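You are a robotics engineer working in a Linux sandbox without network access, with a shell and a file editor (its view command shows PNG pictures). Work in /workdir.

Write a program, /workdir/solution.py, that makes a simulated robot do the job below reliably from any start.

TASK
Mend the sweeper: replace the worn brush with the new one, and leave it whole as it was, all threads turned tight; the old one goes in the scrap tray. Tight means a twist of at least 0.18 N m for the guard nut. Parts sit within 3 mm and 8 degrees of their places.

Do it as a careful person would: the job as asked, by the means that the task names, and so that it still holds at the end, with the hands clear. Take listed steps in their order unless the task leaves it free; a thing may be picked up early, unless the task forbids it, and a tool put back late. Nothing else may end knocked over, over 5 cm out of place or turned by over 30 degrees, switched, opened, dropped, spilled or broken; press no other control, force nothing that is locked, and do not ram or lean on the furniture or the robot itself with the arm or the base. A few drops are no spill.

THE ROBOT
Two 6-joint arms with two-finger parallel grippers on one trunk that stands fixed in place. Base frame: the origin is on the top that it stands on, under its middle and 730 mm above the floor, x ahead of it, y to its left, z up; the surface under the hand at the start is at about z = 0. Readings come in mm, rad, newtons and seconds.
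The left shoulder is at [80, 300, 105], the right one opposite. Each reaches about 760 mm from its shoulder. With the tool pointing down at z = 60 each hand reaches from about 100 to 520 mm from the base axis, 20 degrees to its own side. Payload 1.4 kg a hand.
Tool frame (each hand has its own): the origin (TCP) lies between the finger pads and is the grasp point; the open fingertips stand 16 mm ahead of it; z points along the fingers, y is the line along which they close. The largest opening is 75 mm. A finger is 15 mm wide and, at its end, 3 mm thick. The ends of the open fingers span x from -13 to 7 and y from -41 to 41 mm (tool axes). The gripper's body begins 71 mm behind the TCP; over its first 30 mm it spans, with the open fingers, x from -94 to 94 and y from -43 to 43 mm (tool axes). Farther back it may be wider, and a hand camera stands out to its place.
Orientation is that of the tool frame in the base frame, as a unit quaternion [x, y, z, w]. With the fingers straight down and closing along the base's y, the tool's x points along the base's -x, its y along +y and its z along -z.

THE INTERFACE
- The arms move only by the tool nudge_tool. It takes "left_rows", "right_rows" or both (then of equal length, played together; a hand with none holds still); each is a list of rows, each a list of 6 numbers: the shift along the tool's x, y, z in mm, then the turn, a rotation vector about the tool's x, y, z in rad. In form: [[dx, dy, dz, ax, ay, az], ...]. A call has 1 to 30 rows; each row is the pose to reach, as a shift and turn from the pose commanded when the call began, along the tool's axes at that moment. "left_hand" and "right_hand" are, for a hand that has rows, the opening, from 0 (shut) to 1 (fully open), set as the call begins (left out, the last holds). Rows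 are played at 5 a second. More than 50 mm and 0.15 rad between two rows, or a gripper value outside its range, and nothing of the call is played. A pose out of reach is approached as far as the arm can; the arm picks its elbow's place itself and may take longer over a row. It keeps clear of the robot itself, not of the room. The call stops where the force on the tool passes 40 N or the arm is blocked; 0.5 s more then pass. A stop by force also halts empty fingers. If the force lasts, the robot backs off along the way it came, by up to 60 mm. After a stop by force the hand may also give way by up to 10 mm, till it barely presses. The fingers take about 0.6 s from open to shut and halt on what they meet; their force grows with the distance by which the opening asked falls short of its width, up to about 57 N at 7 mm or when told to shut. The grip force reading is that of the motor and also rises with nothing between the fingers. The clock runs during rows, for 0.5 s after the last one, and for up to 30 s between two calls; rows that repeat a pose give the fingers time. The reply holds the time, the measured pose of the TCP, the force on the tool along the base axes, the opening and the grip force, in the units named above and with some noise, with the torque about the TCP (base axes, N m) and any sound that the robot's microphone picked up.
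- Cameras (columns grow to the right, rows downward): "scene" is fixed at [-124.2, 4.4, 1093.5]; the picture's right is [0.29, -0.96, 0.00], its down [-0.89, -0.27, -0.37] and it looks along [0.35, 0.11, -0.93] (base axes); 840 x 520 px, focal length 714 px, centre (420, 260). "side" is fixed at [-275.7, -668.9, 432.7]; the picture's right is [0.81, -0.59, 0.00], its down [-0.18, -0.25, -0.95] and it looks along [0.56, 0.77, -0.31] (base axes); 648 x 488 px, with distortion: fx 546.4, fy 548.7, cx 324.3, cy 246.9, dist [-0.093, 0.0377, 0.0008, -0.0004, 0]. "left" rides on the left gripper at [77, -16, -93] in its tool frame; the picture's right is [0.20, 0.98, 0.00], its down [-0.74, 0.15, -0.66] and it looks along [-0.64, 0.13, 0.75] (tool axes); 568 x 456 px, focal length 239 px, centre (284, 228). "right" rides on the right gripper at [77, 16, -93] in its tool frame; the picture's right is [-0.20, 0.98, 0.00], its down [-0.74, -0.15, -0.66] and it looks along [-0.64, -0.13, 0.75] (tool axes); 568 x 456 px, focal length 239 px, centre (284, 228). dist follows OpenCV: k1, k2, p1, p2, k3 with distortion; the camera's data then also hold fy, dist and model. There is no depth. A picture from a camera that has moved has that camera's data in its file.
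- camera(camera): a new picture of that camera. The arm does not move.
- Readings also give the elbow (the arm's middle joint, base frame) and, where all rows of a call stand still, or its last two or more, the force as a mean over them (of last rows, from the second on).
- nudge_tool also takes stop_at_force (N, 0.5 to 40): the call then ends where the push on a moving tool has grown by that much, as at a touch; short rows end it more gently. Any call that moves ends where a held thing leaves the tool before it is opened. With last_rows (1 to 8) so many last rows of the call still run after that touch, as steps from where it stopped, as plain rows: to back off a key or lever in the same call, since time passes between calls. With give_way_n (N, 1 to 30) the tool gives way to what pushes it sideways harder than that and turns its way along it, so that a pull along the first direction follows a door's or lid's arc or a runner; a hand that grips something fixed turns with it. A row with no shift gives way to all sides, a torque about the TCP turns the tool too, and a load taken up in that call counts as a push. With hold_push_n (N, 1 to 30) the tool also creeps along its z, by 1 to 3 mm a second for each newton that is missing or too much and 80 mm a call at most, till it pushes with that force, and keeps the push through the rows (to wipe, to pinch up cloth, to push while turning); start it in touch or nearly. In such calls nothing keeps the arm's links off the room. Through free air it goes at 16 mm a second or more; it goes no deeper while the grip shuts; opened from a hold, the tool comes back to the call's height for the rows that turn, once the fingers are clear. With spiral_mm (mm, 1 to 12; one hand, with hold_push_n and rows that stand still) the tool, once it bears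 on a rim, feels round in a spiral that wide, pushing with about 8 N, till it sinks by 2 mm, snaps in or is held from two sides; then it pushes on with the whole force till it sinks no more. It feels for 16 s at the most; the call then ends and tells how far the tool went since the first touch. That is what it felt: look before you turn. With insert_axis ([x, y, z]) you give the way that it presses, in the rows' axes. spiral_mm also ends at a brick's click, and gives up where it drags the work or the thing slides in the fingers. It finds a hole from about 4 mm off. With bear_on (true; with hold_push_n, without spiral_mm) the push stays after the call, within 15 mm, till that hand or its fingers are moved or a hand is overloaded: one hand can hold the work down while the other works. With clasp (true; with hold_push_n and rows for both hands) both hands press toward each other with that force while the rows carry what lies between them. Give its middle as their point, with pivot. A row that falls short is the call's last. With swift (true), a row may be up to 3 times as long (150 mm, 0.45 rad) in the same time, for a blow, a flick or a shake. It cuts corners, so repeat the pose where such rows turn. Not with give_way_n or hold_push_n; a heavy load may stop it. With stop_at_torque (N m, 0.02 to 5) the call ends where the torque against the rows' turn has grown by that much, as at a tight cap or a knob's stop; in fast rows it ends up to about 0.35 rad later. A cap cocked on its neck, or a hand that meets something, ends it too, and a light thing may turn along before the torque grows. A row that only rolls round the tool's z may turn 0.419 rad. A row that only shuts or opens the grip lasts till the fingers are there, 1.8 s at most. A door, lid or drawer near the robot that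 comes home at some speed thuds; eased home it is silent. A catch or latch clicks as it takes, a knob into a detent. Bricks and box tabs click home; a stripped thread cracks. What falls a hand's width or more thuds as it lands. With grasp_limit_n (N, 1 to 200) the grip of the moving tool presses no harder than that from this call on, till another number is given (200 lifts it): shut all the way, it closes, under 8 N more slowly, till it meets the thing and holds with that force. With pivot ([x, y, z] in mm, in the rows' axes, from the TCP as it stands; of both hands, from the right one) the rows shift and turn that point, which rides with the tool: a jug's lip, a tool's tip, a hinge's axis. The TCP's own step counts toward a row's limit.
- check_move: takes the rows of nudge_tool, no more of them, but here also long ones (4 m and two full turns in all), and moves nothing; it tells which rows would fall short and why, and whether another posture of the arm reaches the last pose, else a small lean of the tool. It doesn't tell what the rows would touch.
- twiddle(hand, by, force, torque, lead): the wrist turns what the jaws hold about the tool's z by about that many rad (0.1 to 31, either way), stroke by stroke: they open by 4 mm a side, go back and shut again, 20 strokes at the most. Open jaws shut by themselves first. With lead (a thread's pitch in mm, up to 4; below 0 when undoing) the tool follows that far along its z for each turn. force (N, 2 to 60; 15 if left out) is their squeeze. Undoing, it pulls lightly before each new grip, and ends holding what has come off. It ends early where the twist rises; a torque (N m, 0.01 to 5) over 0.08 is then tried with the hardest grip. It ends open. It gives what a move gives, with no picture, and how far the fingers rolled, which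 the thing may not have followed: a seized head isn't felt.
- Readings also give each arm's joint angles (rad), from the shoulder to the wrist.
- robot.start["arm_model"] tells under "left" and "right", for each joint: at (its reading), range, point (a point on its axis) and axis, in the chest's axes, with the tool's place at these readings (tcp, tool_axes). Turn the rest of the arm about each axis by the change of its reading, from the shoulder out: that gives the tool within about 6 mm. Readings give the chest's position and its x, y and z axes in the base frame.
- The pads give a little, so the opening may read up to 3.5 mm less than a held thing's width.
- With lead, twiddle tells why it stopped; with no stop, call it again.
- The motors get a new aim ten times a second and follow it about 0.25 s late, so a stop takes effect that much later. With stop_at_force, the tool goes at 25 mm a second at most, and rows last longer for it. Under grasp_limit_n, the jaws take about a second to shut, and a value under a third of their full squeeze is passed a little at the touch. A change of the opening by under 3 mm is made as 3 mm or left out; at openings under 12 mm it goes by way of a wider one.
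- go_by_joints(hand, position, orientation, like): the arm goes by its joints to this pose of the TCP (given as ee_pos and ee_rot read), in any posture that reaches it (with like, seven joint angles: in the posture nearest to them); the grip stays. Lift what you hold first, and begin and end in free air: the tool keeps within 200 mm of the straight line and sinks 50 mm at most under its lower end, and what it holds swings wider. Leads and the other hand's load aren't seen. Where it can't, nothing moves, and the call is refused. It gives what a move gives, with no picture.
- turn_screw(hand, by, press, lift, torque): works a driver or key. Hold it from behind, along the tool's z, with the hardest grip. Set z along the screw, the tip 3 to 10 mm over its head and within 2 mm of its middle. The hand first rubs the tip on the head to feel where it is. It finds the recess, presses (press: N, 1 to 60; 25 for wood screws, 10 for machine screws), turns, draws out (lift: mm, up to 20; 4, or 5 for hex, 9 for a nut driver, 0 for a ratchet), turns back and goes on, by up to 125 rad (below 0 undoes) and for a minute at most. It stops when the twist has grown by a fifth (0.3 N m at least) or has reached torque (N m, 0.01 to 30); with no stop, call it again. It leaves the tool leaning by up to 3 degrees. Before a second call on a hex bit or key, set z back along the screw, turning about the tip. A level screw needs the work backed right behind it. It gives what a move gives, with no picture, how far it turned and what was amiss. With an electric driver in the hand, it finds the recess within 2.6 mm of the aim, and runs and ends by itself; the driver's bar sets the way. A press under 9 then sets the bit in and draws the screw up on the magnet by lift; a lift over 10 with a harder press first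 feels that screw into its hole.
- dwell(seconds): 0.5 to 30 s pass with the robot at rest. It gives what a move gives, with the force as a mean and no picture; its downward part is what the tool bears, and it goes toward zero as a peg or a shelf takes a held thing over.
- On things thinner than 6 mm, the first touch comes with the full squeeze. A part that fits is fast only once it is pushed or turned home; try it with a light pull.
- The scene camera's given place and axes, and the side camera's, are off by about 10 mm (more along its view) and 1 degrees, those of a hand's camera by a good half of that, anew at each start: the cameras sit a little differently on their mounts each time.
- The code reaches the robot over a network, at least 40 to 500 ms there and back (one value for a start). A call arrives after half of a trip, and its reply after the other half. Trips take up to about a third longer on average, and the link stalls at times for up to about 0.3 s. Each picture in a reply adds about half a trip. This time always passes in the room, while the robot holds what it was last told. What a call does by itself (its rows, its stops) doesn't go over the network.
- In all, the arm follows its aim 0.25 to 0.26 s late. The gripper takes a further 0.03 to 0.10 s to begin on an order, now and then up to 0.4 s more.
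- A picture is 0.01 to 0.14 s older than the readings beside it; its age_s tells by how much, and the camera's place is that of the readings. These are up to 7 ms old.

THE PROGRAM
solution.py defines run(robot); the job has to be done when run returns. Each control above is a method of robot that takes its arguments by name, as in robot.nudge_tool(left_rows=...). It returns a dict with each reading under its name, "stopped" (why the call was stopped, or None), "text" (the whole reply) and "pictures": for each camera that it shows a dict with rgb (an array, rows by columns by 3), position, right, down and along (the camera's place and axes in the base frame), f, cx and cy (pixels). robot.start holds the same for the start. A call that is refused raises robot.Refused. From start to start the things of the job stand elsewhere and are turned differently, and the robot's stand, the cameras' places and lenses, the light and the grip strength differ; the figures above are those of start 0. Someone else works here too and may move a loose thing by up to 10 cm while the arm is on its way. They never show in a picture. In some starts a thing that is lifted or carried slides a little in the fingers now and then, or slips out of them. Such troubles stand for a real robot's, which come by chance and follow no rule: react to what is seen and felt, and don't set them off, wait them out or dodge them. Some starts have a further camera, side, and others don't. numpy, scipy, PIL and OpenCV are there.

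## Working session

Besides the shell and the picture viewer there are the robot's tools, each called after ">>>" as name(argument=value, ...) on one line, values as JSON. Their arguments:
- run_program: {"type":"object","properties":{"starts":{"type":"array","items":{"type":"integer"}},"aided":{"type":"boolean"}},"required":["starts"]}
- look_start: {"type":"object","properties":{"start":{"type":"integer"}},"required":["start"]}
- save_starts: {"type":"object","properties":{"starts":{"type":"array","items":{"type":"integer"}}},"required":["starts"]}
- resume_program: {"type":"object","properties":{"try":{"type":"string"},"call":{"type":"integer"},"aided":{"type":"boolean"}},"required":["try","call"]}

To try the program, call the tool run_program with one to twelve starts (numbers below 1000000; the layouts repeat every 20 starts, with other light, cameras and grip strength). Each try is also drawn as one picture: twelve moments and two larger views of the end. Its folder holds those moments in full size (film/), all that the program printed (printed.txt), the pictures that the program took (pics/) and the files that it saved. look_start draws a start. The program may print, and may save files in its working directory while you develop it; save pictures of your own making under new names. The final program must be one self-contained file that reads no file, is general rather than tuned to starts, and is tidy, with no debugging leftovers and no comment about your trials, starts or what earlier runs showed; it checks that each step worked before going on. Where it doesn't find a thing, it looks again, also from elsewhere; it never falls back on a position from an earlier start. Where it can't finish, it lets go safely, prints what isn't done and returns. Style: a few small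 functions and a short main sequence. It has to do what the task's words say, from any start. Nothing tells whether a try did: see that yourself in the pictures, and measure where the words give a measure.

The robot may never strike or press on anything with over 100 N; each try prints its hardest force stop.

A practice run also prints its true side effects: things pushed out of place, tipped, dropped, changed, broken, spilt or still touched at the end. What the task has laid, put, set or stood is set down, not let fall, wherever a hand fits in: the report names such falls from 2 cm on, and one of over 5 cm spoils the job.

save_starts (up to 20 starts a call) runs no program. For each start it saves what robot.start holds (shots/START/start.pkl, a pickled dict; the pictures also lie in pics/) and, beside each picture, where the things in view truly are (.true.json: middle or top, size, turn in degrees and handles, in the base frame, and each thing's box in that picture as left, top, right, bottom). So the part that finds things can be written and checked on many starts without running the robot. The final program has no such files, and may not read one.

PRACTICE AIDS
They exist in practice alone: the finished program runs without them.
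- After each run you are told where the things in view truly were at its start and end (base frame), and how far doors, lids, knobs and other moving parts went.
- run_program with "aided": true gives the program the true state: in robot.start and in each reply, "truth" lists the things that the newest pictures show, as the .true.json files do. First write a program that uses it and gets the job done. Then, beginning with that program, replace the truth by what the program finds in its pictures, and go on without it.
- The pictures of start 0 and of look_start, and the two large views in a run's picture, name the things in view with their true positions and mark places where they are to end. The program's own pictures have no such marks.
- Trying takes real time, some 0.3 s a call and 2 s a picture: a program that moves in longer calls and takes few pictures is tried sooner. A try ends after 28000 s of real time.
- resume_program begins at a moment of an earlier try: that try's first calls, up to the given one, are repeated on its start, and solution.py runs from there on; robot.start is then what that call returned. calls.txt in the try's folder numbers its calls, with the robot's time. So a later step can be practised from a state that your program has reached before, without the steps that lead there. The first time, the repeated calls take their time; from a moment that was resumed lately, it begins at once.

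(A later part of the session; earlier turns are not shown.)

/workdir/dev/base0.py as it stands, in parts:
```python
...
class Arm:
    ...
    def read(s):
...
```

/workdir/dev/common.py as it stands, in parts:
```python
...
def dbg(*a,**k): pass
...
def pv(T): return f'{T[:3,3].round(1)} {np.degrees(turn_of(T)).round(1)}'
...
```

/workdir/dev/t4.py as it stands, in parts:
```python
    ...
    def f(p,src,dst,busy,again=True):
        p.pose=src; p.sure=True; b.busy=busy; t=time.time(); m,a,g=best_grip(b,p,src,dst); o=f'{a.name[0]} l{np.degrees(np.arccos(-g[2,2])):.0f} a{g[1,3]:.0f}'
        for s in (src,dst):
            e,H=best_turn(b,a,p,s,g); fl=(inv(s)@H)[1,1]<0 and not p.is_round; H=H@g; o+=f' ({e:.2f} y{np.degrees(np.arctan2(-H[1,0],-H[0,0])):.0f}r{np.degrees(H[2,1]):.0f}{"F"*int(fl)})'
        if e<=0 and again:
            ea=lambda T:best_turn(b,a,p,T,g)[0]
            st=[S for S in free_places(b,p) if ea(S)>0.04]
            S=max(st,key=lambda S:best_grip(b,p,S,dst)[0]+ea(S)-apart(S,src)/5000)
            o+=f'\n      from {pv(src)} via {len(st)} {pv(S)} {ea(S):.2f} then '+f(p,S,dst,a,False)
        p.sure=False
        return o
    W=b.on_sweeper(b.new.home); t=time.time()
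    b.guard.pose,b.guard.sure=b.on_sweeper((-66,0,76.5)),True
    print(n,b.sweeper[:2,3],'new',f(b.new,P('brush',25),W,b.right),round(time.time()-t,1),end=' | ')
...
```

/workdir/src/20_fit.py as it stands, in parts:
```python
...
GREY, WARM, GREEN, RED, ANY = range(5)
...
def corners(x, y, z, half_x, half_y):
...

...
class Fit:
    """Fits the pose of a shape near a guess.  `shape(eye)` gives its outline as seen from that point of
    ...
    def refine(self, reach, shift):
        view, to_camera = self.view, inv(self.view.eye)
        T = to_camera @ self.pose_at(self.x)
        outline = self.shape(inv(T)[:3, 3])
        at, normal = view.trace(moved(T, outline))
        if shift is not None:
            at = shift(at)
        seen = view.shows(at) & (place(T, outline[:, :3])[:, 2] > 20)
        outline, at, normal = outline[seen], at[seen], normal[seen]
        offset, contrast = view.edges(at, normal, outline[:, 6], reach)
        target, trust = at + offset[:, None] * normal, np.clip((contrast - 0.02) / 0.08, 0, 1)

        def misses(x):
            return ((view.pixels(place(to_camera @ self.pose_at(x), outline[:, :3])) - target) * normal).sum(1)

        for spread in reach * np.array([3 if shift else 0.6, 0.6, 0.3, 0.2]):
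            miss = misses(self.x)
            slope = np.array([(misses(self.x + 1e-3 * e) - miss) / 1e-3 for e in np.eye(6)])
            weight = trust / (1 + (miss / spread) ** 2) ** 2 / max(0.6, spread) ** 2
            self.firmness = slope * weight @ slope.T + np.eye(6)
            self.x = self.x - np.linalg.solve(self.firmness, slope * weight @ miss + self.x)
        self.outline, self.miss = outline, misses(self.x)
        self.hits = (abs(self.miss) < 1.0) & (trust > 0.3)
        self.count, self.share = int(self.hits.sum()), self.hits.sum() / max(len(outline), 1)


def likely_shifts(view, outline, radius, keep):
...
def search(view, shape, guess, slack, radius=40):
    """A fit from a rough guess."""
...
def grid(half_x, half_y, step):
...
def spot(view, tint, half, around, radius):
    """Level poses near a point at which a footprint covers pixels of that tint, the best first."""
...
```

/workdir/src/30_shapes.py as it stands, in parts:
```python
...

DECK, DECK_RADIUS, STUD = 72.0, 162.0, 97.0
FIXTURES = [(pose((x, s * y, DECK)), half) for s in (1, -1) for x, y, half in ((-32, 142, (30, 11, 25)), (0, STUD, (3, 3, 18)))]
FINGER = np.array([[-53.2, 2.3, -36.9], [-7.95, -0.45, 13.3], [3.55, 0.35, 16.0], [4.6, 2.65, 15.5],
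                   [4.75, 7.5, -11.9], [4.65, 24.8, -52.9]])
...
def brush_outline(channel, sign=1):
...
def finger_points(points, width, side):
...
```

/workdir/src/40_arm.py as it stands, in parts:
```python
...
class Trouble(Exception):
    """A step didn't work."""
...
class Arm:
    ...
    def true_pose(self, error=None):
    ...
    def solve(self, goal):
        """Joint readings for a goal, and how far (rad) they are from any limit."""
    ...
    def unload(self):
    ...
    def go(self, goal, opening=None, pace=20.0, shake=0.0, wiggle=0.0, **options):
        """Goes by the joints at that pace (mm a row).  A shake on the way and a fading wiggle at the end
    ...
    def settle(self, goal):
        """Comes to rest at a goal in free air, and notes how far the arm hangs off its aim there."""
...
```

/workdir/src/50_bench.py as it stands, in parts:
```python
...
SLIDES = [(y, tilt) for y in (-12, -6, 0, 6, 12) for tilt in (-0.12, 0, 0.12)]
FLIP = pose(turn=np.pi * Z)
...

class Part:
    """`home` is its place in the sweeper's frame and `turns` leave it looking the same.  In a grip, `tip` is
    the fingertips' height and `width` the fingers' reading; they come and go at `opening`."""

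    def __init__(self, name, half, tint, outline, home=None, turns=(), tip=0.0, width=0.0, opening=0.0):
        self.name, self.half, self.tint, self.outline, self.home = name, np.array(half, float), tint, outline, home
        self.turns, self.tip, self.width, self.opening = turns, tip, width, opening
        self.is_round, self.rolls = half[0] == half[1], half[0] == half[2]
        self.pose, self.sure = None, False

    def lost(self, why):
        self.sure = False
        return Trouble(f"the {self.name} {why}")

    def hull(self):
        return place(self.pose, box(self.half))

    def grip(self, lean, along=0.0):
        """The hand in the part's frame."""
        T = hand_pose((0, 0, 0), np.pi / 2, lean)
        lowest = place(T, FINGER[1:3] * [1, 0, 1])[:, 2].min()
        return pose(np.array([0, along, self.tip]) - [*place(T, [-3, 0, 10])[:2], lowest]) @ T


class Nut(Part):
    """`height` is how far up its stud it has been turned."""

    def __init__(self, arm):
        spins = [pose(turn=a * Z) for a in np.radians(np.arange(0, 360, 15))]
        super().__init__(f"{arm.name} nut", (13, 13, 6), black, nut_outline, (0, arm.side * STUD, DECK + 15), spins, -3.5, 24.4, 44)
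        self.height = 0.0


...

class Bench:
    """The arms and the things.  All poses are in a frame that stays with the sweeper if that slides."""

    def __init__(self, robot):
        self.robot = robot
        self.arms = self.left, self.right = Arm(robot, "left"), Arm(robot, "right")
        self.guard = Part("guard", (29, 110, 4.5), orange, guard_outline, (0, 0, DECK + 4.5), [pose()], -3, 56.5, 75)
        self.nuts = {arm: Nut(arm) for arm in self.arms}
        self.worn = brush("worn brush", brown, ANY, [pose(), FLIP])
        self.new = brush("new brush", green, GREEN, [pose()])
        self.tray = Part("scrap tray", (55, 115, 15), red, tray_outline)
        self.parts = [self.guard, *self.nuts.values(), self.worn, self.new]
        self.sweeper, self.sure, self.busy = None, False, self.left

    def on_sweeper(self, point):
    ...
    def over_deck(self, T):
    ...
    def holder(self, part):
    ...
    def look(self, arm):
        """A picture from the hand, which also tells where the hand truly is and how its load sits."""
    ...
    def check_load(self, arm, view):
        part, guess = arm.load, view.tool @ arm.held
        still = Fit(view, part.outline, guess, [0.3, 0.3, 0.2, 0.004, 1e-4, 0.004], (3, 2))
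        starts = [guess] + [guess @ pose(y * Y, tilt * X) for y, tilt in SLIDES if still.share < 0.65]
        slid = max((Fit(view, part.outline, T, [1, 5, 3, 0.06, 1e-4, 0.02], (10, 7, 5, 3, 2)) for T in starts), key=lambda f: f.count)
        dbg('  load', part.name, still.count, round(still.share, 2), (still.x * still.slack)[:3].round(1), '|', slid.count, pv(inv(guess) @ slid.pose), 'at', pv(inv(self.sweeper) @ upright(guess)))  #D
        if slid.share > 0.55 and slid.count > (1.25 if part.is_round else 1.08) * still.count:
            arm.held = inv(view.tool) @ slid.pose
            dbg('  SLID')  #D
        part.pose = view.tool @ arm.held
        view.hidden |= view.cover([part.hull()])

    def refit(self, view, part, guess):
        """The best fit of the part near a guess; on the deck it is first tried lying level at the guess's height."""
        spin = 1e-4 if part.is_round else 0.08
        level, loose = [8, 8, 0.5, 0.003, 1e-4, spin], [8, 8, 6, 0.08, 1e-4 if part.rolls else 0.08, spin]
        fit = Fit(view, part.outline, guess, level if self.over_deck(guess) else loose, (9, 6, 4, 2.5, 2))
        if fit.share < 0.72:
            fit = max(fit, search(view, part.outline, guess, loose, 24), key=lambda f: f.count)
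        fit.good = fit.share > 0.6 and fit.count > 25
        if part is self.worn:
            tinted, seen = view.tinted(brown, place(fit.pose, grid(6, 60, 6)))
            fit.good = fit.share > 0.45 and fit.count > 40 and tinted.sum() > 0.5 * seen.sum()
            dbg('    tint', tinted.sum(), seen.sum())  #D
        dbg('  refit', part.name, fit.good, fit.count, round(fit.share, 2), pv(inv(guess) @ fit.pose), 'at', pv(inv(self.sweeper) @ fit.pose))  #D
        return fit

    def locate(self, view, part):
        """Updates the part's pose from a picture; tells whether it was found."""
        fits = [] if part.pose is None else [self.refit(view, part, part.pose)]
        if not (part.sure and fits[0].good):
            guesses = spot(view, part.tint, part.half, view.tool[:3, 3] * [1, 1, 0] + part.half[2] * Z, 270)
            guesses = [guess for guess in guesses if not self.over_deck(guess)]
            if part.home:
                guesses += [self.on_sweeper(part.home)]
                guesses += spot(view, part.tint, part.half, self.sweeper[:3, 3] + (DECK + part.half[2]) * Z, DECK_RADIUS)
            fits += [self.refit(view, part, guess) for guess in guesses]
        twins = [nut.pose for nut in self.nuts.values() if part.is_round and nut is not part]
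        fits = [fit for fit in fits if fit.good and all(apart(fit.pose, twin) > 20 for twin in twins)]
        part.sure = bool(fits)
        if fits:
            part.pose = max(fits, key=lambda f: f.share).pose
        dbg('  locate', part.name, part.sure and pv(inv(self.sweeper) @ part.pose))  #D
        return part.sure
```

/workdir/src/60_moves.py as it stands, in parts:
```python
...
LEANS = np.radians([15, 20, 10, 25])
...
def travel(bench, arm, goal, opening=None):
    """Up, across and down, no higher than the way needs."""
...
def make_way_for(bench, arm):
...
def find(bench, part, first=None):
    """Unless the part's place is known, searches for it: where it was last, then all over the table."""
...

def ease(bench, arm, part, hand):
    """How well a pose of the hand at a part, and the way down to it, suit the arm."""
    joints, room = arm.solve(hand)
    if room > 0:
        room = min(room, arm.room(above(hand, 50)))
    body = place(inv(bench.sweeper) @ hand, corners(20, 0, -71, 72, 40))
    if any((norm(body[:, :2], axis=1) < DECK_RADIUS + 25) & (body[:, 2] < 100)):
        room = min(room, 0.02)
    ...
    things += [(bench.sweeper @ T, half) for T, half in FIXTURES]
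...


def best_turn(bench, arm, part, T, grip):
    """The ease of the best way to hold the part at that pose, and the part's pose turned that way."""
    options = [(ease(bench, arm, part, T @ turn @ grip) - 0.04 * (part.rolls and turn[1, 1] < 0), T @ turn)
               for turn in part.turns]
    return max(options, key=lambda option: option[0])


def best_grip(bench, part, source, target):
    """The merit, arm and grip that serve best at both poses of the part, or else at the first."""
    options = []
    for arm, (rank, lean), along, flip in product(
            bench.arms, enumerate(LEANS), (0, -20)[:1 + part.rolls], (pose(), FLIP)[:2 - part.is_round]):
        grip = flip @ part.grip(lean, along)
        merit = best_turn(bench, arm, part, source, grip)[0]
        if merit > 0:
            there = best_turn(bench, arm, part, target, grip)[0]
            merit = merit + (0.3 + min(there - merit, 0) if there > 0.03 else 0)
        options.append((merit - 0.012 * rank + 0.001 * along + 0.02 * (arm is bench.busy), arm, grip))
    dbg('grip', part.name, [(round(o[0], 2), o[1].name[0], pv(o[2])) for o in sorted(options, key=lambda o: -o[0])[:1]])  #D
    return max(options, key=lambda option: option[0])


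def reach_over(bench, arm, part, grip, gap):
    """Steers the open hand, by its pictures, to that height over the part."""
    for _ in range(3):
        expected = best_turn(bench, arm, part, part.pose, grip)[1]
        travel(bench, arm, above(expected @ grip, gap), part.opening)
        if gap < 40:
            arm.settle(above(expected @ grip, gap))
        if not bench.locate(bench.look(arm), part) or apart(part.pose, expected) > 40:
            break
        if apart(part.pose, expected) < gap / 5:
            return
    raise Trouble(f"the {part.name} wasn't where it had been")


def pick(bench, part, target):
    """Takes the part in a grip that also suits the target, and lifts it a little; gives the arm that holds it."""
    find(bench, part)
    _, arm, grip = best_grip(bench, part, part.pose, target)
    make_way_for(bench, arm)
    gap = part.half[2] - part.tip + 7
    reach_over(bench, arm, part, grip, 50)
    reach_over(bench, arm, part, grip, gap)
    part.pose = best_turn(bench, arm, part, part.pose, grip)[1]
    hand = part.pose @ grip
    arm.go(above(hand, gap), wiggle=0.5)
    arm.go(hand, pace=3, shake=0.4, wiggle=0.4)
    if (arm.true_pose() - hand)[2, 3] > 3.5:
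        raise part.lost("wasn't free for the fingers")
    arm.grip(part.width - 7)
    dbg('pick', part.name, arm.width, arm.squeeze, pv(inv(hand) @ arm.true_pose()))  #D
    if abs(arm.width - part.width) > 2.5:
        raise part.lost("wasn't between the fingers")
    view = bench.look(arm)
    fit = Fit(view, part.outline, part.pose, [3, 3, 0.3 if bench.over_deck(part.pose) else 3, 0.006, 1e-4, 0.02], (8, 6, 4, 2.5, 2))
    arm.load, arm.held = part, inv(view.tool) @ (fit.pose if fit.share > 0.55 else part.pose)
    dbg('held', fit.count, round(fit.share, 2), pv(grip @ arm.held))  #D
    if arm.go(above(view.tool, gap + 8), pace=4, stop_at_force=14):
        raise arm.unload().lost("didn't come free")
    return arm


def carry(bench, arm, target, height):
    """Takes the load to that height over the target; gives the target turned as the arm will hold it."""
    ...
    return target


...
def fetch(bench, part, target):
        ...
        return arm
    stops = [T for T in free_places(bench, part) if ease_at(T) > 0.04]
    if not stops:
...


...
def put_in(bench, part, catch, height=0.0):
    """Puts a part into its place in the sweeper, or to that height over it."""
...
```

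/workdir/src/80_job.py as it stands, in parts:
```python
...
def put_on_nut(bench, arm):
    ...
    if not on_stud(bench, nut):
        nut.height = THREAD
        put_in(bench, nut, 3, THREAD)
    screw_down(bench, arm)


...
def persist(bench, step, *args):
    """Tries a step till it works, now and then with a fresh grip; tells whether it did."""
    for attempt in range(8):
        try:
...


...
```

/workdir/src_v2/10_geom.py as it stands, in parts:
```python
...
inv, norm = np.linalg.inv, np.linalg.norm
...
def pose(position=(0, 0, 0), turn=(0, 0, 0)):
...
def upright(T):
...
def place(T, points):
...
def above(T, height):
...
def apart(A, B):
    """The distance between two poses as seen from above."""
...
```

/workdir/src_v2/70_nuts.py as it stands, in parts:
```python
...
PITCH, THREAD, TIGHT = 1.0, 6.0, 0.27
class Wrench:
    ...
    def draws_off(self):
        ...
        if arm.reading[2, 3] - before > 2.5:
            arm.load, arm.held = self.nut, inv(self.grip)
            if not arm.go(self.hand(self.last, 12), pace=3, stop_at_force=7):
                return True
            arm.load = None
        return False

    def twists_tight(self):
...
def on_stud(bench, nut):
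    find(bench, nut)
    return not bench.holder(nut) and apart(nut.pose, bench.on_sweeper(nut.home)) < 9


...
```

```bash
cd /workdir && cat > dev/ed.py <<'E'
def sub(f,a,b):
    f='/workdir/src/'+f; s=open(f).read(); assert s.count(a)==1,(f,a,s.count(a)); open(f,'w').write(s.replace(a,b))
def block(f,a,b,new):
    f='/workdir/src/'+f; s=open(f).read(); i=s.index(a); j=s.index(b,i+1) if b else len(s); open(f,'w').write(s[:i]+new+s[j:])
E
python3 - <<'E'
exec(open('/workdir/dev/ed.py').read())
block('50_bench.py','class Part:','    def lost','''class Part:
    """A thing to be handled.  `home` is its place in the sweeper's frame, `turns` leave it looking the same,
    and `tilts` are ways in which it may lie askew.  It is gripped at one of `alongs` from its middle, with the
    fingertips at the height `tip`; the fingers then read `width`, and they come and go at `opening`."""

    home, turns, tilts, alongs = None, [pose()], [], [0]

    def __init__(self, name):
        self.name, self.pose, self.sure, self.fast = name, None, False, False
        self.decoys, self.snags = [], []
        self.is_round, self.rolls = self.half[0] == self.half[1], self.half[0] == self.half[2]

''')
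block('50_bench.py','class Nut(Part):','class Bench','''class Tray(Part):
    half, tint, outline = (55, 115, 15), staticmethod(red), staticmethod(tray_outline)


class Guard(Part):
    half, tint, outline = (29, 110, 4.5), staticmethod(orange), staticmethod(guard_outline)
    home, tilts, alongs = (0, 0, DECK + 4.5), [0.3 * Y, -0.3 * Y], [0, 80, -80]
    tip, width, opening = -3, 56.5, 75


class Nut(Part):
    """`height` is how far up its stud it has been turned."""

    half, tint, outline = (13, 13, 6), staticmethod(black), staticmethod(nut_outline)
    turns = [pose(turn=angle * Z) for angle in np.radians(np.arange(0, 360, 15))]
    tilts = [0.4 * turn[:3, 0] for turn in turns[::4]]
    tip, width, opening = -3.5, 24.4, 44

    def __init__(self, arm):
        super().__init__(f"{arm.name} nut")
        self.home, self.height, self.fast = (0, arm.side * STUD, DECK + 15), 0.0, True


class Brush(Part):
    half, home, tilts, alongs = (17, 70, 17), (0, 0, DECK - 5.3), [0.25 * X, -0.25 * X], [0, -20, 50, -50]
    tip, width, opening = -6, 32.2, 44

    def __init__(self, name, tint, channel, flips):
        super().__init__(name)
        self.tint, self.outline = tint, brush_outline(channel)
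        self.turns = [flip @ pose(turn=roll * Y) for flip in flips for roll in np.radians([0, 8, -8, 16, -16, 26, -26])]


''')
block('50_bench.py','        self.guard = Part(','        self.parts =','''        self.guard, self.tray, self.nuts = Guard("guard"), Tray("scrap tray"), {arm: Nut(arm) for arm in self.arms}
        self.worn = Brush("worn brush", brown, ANY, [pose(), FLIP])
        self.new = Brush("new brush", green, GREEN, [pose()])
''')
sub('50_bench.py','''[guess @ pose(y * Y, tilt * X) for y, tilt in SLIDES if still.share < 0.65]''','''[guess @ pose(y * Y, tilt * X) for y, tilt in SLIDES if still.share < 0.65 and not part.is_round]''')
block('50_bench.py','    def refit(',None,'''    def refit(self, view, part, guess):
        """The best fit of the part near a guess; on the deck it is first tried at the guess's height and tilt."""
        spin = 1e-4 if part.is_round else 0.08
        firm, loose = [8, 8, 0.5, 0.003, 1e-4, spin], [8, 8, 6, 0.08, 1e-4 if part.rolls else 0.08, spin]
        fit = Fit(view, part.outline, guess, firm if self.over_deck(guess) else loose, (9, 6, 4, 2.5, 2))
        for tilt in [0 * X, *part.tilts]:
            if fit.share < (0.85 if part.is_round else 0.72) and (fit.share > 0.35 or not tilt.any()):
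                other = search(view, part.outline, upright(guess) @ pose(turn=tilt), loose, 24)
                fit = other if other.score > 1.1 * fit.score else fit
        dbg('  refit', part.name, self.convinces(fit, part), fit.count, round(fit.share, 2), pv(inv(guess) @ fit.pose), 'at', pv(inv(self.sweeper) @ fit.pose))  #D
        return fit

    def convinces(self, fit, part):
        """Whether a fit is good enough; it has to be better where the part was sought in vain before."""
        share = fit.share - 0.1 * sum(apart(fit.pose, decoy) < 25 for decoy in part.decoys)
        if part.is_round:
            look_alikes = [nut.pose for nut in self.nuts.values() if nut is not part] + [self.on_sweeper(CASTER)]
            return share > 0.6 and fit.count > 25 and all(apart(fit.pose, other) > 23 for other in look_alikes)
        tinted, seen = fit.view.tinted(part.tint, place(fit.pose, grid(6, 60, 6)))
        return fit.count > 40 and (share > 0.45 and tinted.sum() > 0.3 * seen.sum() if part.rolls else share > 0.6)

    def locate(self, view, part):
        """Updates the part's pose from a picture; tells whether it was found."""
        fits = [] if part.pose is None else [self.refit(view, part, part.pose)]
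        if not (part.sure and fits[0].share > 0.6 and self.convinces(fits[0], part)):
            guesses = spot(view, part.tint, part.half, view.tool[:3, 3] * [1, 1, 0] + part.half[2] * Z, 270)
            guesses = [guess for guess in guesses if not self.over_deck(guess)]
            if part.home:
                guesses += [self.on_sweeper(part.home)]
                guesses += spot(view, part.tint, part.half, self.sweeper[:3, 3] + (DECK + part.half[2]) * Z, DECK_RADIUS)
            fits += [self.refit(view, part, guess) for guess in guesses]
        fits = [fit for fit in fits if self.convinces(fit, part)]
        part.sure = bool(fits)
        if fits:
            part.pose = max(fits, key=lambda f: f.score).pose
        dbg('  locate', part.name, part.sure and pv(inv(self.sweeper) @ part.pose))  #D
        return part.sure


''')
sub('20_fit.py','''self.hits.sum() / max(len(outline), 1)
''','''self.hits.sum() / max(len(outline), 1)
        self.score = self.count * self.share
''')
sub('30_shapes.py','''DECK, DECK_RADIUS, STUD = 72.0, 162.0, 97.0
FIXTURES = [(pose((x, s * y, DECK)), half) for s in (1, -1) for x, y, half in ((-32, 142, (30, 11, 25)), (0, STUD, (3, 3, 18)))]
''','''DECK, DECK_RADIUS, STUD, CASTER = 72.0, 162.0, 97.0, (128, 0, 72)
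FIXTURES = [(CASTER, (14, 14, 20))] + [
    ((x, s * y, DECK), half) for s in (1, -1) for x, y, half in ((-32, 142, (30, 11, 25)), (0, STUD, (3, 3, 18)))]
''')
block('60_moves.py','def ease(','def best_turn','''def obstructed(bench, part, hand):
    """Whether the open hand would meet the sweeper, another part, or something that it has met before."""
    points = place(hand, np.vstack([finger_points(FINGER, part.opening, side) for side in (1, -1)]))
    body = place(hand, corners(20, 0, -71, 72, 40))
    radius, body_radius = (norm((p - bench.sweeper[:3, 3])[:, :2], axis=1) for p in (points, body))
    things = [(other.pose, other.half) for other in bench.parts if other.sure and other is not part]
    things += [(bench.on_sweeper(point), half) for point, half in FIXTURES] + [(pose(point), (6, 6, 9)) for point in part.snags]
    return (any((body_radius < DECK_RADIUS + 25) & (body[:, 2] < 100))
            or any((radius > 100) & (radius < DECK_RADIUS + 7) & (points[:, 2] < DECK - 4))
            or any((abs(place(inv(T), points)) < np.add(half, [3, 3, 0])).all(1).any() for T, half in things))


def ease(bench, arm, part, hand):
    """How well a pose of the hand at a part, and the way down to it, suit the arm; under 0 it is out of reach."""
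    joints, room = arm.solve(hand)
    if room > 0:
        room = min(room, arm.room(above(hand, 50)), 0.16)
    if room < 0.02:
        return room - 0.02
    return (0.1 if obstructed(bench, part, hand) else 1) * (0.2 + room - 0.01 * abs(joints[5]) - 0.25 * abs(hand[2, 1]))


''')
block('60_moves.py','def best_turn(','def reach_over','''def best_turn(bench, arm, part, T, grip):
    """The ease of the best way to hold the part at that pose, and the part's pose turned that way."""
    options = [(ease(bench, arm, part, T @ turn @ grip) * (0.88 if part.rolls and turn[1, 1] < 0 else 1), T @ turn)
               for turn in part.turns]
    return max(options, key=lambda option: option[0])


def best_grip(bench, part, source, target):
    """The merit, arm and grip that serve best at both poses of the part, or else at the first."""
    options = []
    for arm, (rank, lean), along, flip in product(bench.arms, enumerate(LEANS), part.alongs, (pose(), FLIP)[:2 - part.is_round]):
        grip = flip @ part.grip(lean, along)
        merit = best_turn(bench, arm, part, source, grip)[0]
        if merit > 0:
            merit = min(merit, 0.4 * merit + max(best_turn(bench, arm, part, target, grip)[0], 0) * 0.6)
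        options.append((merit * (1 - 0.035 * rank - (along / 100) ** 2 + 0.06 * (arm is bench.busy)), arm, grip))
    dbg('grip', part.name, [(round(o[0], 2), o[1].name[0], pv(o[2])) for o in sorted(options, key=lambda o: -o[0])[:1]])  #D
    return max(options, key=lambda option: option[0])


''')
block('60_moves.py','def reach_over(','def carry','''def reach_over(bench, arm, part, grip, gap):
    """Steers the open hand, by its pictures, to that height over the part."""
    for _ in range(3):
        expected = best_turn(bench, arm, part, part.pose, grip)[1]
        travel(bench, arm, above(expected @ grip, gap), part.opening)
        if gap < 40:
            arm.settle(above(expected @ grip, gap))
        if not bench.locate(bench.look(arm), part) or apart(part.pose, expected) > 40:
            part.decoys.append(expected)
            break
        if apart(part.pose, expected) < gap / 5:
            return
    raise Trouble(f"the {part.name} wasn't where it had been")


def close_on(bench, arm, part, grip, gap):
    """Lowers the open hand round the part and shuts it."""
    part.pose = best_turn(bench, arm, part, part.pose, grip)[1]
    hand = part.pose @ grip
    arm.go(above(hand, gap), wiggle=0.5)
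    arm.go(hand, pace=3, shake=0.4, wiggle=0.4)
    if (arm.true_pose() - hand)[2, 3] > 5:
        part.snags += [place(hand, finger_points(FINGER[1:3].mean(0), part.opening, side)) for side in (1, -1)]
        raise part.lost("wasn't free for the fingers")
    arm.grip(part.width - 7)
    dbg('pick', part.name, arm.width, arm.squeeze, pv(inv(hand) @ arm.true_pose()))  #D
    if abs(arm.width - part.width) > 2.5:
        raise part.lost("wasn't between the fingers")


def pick(bench, part, target):
    """Takes the part, if possible in a grip that suits the target, and lifts it a little; gives the arm that holds it."""
    find(bench, part)
    merit, arm, grip = best_grip(bench, part, part.pose, target)
    if merit < 0:
        part.decoys.append(part.pose)
        raise part.lost("is out of reach")
    make_way_for(bench, arm)
    gap = part.half[2] - part.tip + 7
    reach_over(bench, arm, part, grip, 50)
    reach_over(bench, arm, part, grip, gap)
    close_on(bench, arm, part, grip, gap)
    view = bench.look(arm)
    fit = Fit(view, part.outline, part.pose, [3, 3, 0.3 if bench.over_deck(part.pose) else 3, 0.006, 1e-4, 0.02], (8, 6, 4, 2.5, 2))
    arm.load, arm.held = part, inv(view.tool) @ (fit.pose if fit.share > 0.55 else part.pose)
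    dbg('held', fit.count, round(fit.share, 2), pv(grip @ arm.held))  #D
    part.decoys, part.snags, part.fast = [], [], False
    if arm.go(above(view.tool, gap + 8), pace=4, stop_at_force=14):
        part.fast = True
        raise arm.unload().lost("didn't come free")
    return arm


''')
sub('60_moves.py','if ease_at(T) > 0.04]','if ease_at(T) > 0.2]')
sub('70_nuts.py','''            arm.load, arm.held = self.nut, inv(self.grip)
            if not arm.go(self.hand(self.last, 12), pace=3, stop_at_force=7):
                return True
            arm.load = None
        return False
''','''            arm.load, arm.held, self.nut.fast = self.nut, inv(self.grip), False
            if arm.go(self.hand(self.last, 12), pace=3, stop_at_force=7):
                arm.load, self.nut.fast = None, True
        return not self.nut.fast
''')
sub('70_nuts.py','''    return not bench.holder(nut) and apart(nut.pose, bench.on_sweeper(nut.home)) < 9
''','''    return nut.fast and apart(nut.pose, bench.on_sweeper(nut.home)) < 9
''')
sub('70_nuts.py','''    nut.height = THREAD
    raise nut.lost''','''    nut.height, nut.fast = THREAD, False
    raise nut.lost''')
sub('80_job.py','''        put_in(bench, nut, 3, THREAD)
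''','''        put_in(bench, nut, 3, THREAD)
        nut.fast = True
''')
sub('80_job.py','range(8)','range(12)')
E
sed -i 's/if ea(S)>0.04/if ea(S)>0.2/' dev/t4.py; sed -i 's/b.guard.pose,b.guard.sure=b.on_sweeper((-66,0,76.5)),True/b.guard.pose,b.guard.sure=b.on_sweeper((-66,0,76.5)),True/' dev/t4.py; python3 dev/t4.py
```

```text
0 [300.  90.] new r l15 a-5 (0.35 y78r0) (0.35 y90r0) 1.5 | 
    worn l l15 a5 (0.35 y-90r0) (0.31 y90r0F) | guard r l20 a-6 (0.35 y90r0) (0.36 y90r0) | nut l l15 a-5 (0.36 y-60r0) (0.36 y-30r0) | nut r l15 a-5 (0.36 y75r0) (0.36 y45r0) 
1 [400. -60.] new r l15 a-5 (0.34 y84r0) (0.35 y90r0) 1.4 | 
    worn l l25 a7 (0.35 y-90r0) (0.34 y-90r0) | guard r l20 a-6 (0.35 y90r0) (0.35 y90r0) | nut r l20 a-6 (0.36 y60r0) (0.36 y45r0) | nut r l15 a-5 (0.36 y45r0) (0.36 y30r0) 
2 [300.  40.] new r l15 a-5 (0.35 y71r0) (0.35 y90r0) 1.5 | 
    worn l l15 a5 (0.35 y-90r0) (0.31 y90r0F) | guard r l15 a-5 (0.35 y90r0) (0.36 y90r0) | nut l l15 a-5 (0.36 y-60r0) (0.36 y-30r0) | nut r l15 a-5 (0.36 y75r0) (0.36 y45r0) 
3 [400.  40.] new r l15 a-5 (0.34 y108r0) (0.32 y92r-8) 1.8 | 
    worn l l15 a5 (0.35 y-90r0) (0.34 y-90r0) | guard l l20 a6 (0.35 y-90r0) (0.35 y-90r0) | nut l l15 a-5 (0.36 y-45r0) (0.36 y-30r0) | nut r l15 a-5 (0.36 y60r0) (0.36 y30r0) 
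4 [400. -10.] new r l20 a-6 (0.34 y100r0) (0.35 y90r0) 1.7 | 
    worn l l20 a6 (0.35 y-90r0) (0.34 y-90r0) | guard r l20 a-6 (0.35 y90r0) (0.35 y90r0) | nut l l15 a-5 (0.36 y-45r0) (0.36 y-30r0) | nut r l15 a-5 (0.36 y45r0) (0.36 y30r0) 
5 [400. -60.] new r l15 a-5 (0.35 y56r0) (0.35 y90r0) 1.4 | 
6 [ 400. -110.] new r l15 a-5 (0.35 y60r0) (0.35 y90r0) 1.4 | 
    worn l l20 a26 (0.31 y-93r8) (0.35 y-90r0) | guard r l15 a-5 (0.35 y90r0) (0.35 y90r0) | nut r l20 a-6 (0.36 y45r0) (0.36 y45r0) | nut r l15 a-5 (0.36 y30r0) (0.36 y15r0) 
7 [400. -60.] new r l15 a-5 (0.31 y82r0) (0.35 y90r0) 1.5 | 
8 [350. -10.] new r l10 a-5 (0.34 y91r0) (0.35 y90r0) 1.4 | 
    worn l l15 a5 (0.35 y-90r0) (0.34 y-90r0) | guard r l15 a-5 (0.35 y90r0) (0.35 y90r0) | nut l l15 a-5 (0.36 y-60r0) (0.36 y-30r0) | nut r l15 a-5 (0.36 y60r0) (0.36 y30r0) 
9 [400.  40.] new r l15 a5 (0.35 y-57r0) (-0.40 y-92r8)
      from [ 401. -297.   25.] [ 0.  0. 33.] via 6 [ 230.  -300.1   17. ] [0. 0. 0.] 0.34 then r l15 a-5 (0.34 y90r0) (0.32 y92r-8) 13.2 | 
10 [400. -60.] new r l10 a45 (0.31 y108r0) (0.32 y91r-8) 1.3 | 
11 [350. -10.] new r l15 a-5 (0.35 y80r0) (0.35 y90r0) 1.5 | 
12 [350. -10.] new r l10 a45 (0.30 y111r0) (0.32 y91r-8) 1.4 | 
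13 [300.  90.] new r l15 a-5 (0.35 y91r0) (0.35 y90r0) 1.7 | 
14 [400. -60.] new r l15 a-5 (0.35 y60r0) (0.35 y90r0) 1.4 | 
15 [400.  40.] new r l15 a-5 (0.35 y77r0) (0.32 y92r-8) 1.6 | 
16 [300.  40.] new r l15 a-5 (0.34 y91r0) (0.35 y90r0) 1.5 | 
17 [400. -60.] new r l15 a-5 (0.35 y58r0) (0.35 y90r0) 1.5 | 
18 [350.  40.] new r l15 a-5 (0.35 y57r0) (0.35 y90r0) 1.4 | 
    worn l l15 a5 (0.35 y-90r0) (0.34 y-90r0) | guard r l20 a-6 (0.35 y90r0) (0.35 y90r0) | nut l l15 a-5 (0.36 y-45r0) (0.36 y-30r0) | nut r l15 a-5 (0.36 y60r0) (0.36 y45r0) 
19 [400. -60.] new r l15 a5 (0.36 y-55r0) (-0.17 y-90r0)
      from [ 229. -389.   25.] [ 0.  0. 35.] via 3 [ 398.1 -390.5   17. ] [  0.   0. -15.] 0.34 then r l15 a-5 (0.34 y75r0) (0.35 y90r0) 9.5 | 
```

```bash
cd /workdir; ls; wc -l src/*.py; cat dev/mk.sh; cat dev/drops.py; cat dev/hook.py
```

```text
dev
pics
runs
shots
solution.py
src
src_v1
src_v2
start0
   53 src/10_geom.py
  214 src/20_fit.py
   80 src/30_shapes.py
  188 src/40_arm.py
  214 src/50_bench.py
  311 src/60_moves.py
  117 src/70_nuts.py
   95 src/80_job.py
 1272 total
#!/bin/bash
cd /workdir; cat src/[0-8]*.py "$@" dev/hook.py > solution.py; python3 -m pyflakes solution.py 2>/dev/null | grep -v redefinition; python3 -c "import ast;ast.parse(open('solution.py').read())"

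_DROPS={}
_play=Arm.play
def _dplay(self,aims,opening=None,**o):
    p=self.load
    if p and _DROPS.get(p.name) and apart(aims[-1],self.aim)>50:
        _DROPS[p.name]-=1
        k=int(_rng.uniform(0.05,0.9)*len(aims))
        if k: _play(self,aims[:k],opening,**o)
        self.load=None
        _play(self,aims[k:k+2],p.width+14)
        _play(self,[self.aim]*3,p.width-7)
        self.load=p
        raise self.unload().lost(f"slipped out (forced at {k}/{len(aims)})")
    return _play(self,aims,opening,**o)
Arm.play=_dplay
def dev_steps(b,steps):
    global _rng
    _rng=np.random.default_rng(int(abs(b.left.reading.sum()+b.right.reading.sum()*7)*1000))
    for n,pr in (('left nut',.4),('right nut',.4),('guard',.4),('worn brush',1),('new brush',1)): _DROPS[n]=int(_rng.random()<pr)
    dbg('DROPS',_DROPS)
    return steps[:6]

# ---- development only
import pickle as _pk, traceback as _tb
_LOG=[]; _N=[0]; _F=open('dbg.txt','w'); _T={}
def dbg(*a):
    print(*a,file=_F); _F.flush()
def pv(T): return f'{T[:3,3].round(1)} {np.degrees(turn_of(T)).round(1)}'
np.set_printoptions(suppress=True,linewidth=200)
class _Spy:
    def __init__(s,r): s._r=r; s.start=r.start; s.Refused=r.Refused; s.n=0
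    def __getattr__(s,k):
        f=getattr(s._r,k)
        def g(**a):
            r=f(**a); s.n+=1
            txt=[l for l in r['text'].split('\n') if not l.startswith(('left_','right_','chest','clock','taken','head pan'))]
            h='left' if ('left_rows' in a or a.get('hand')=='left') else 'right'
            aa={x:(f'{len(y)}x{np.round(y[-1],2).tolist()}' if x.endswith('_rows') and x!='last_rows' else (round(y,2) if isinstance(y,float) else y)) for x,y in a.items()}
            dbg(f'  [{s.n}]',aa,*([f"t={r['clock']} p={r[h+'_ee_pos']} F={r[h+'_ft_force']} M={r[h+'_ft_torque']} w={r[h+'_width']} g={r[h+'_gripper_force']}"] if 'clock' in r else []),*txt)
            s.last=r; _N[0]=s.n
            new=[]
            for x in r.get('truth') or []:
                if 'centre' not in x or 'wheel' in x['name']: continue
                old=_T.setdefault(x['name'],[]); c=np.array(x['centre'])
                if all(norm(c-o)>2.5 for o in old[-2 if 'nut' in x['name'] else -1:]): new.append((x['name'],x['centre'],x.get('yaw'),x.get('tilt')))
                else: 
                    o=min(old[-2:],key=lambda o:norm(c-o)); old[:]=[p for p in old if p is not o]; c=o
                old.append(c)
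            if new: dbg('  TRUE',new)
            return r
        return g
def keep(view,name,**k):
    _LOG.append(dict(name=name,rgb=view.rgb,f=view.f,centre=view.centre,eye=view.eye.copy(),tool=getattr(view,'tool',None),hidden=np.packbits(view.hidden),**k))
def state(b,name='',left=None):
    _LOG.append(dict(name='state '+name,n=_N[0],left=left,S=b.sweeper,busy=b.busy.name,parts={p.name:p.pose for p in b.parts+[b.tray]},sure={p.name:p.sure for p in b.parts+[b.tray]},heights=[n.height for n in b.nuts.values()],
        arms=[dict(mount=a.mount,error=a.error,doubt=a.doubt,aim=a.aim,given_mount=a.given_mount,held=a.held,sag=a.sag,load=a.load and a.load.name) for a in b.arms]))
    dbg('STATE',name,_N[0])
def dev_start(b,steps):
    if '_STATES' in globals() and b.robot.start['clock']>1:
        s=restore(b)
        if s.get('left'): steps=steps[-s['left']:]
    if 'dev_steps' in globals(): steps=dev_steps(b,steps)
    return b,steps
_run=run
def run(robot):
    robot=_Spy(robot)
    if '_STATES' in globals() and robot.start['clock']>1: patch_start(robot)
    try: _run(robot)
    except Exception:
        dbg(_tb.format_exc()); print("CRASH", _tb.format_exc()[-300:])
    finally: _pk.dump(_LOG,open('views.pkl','wb'))
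```

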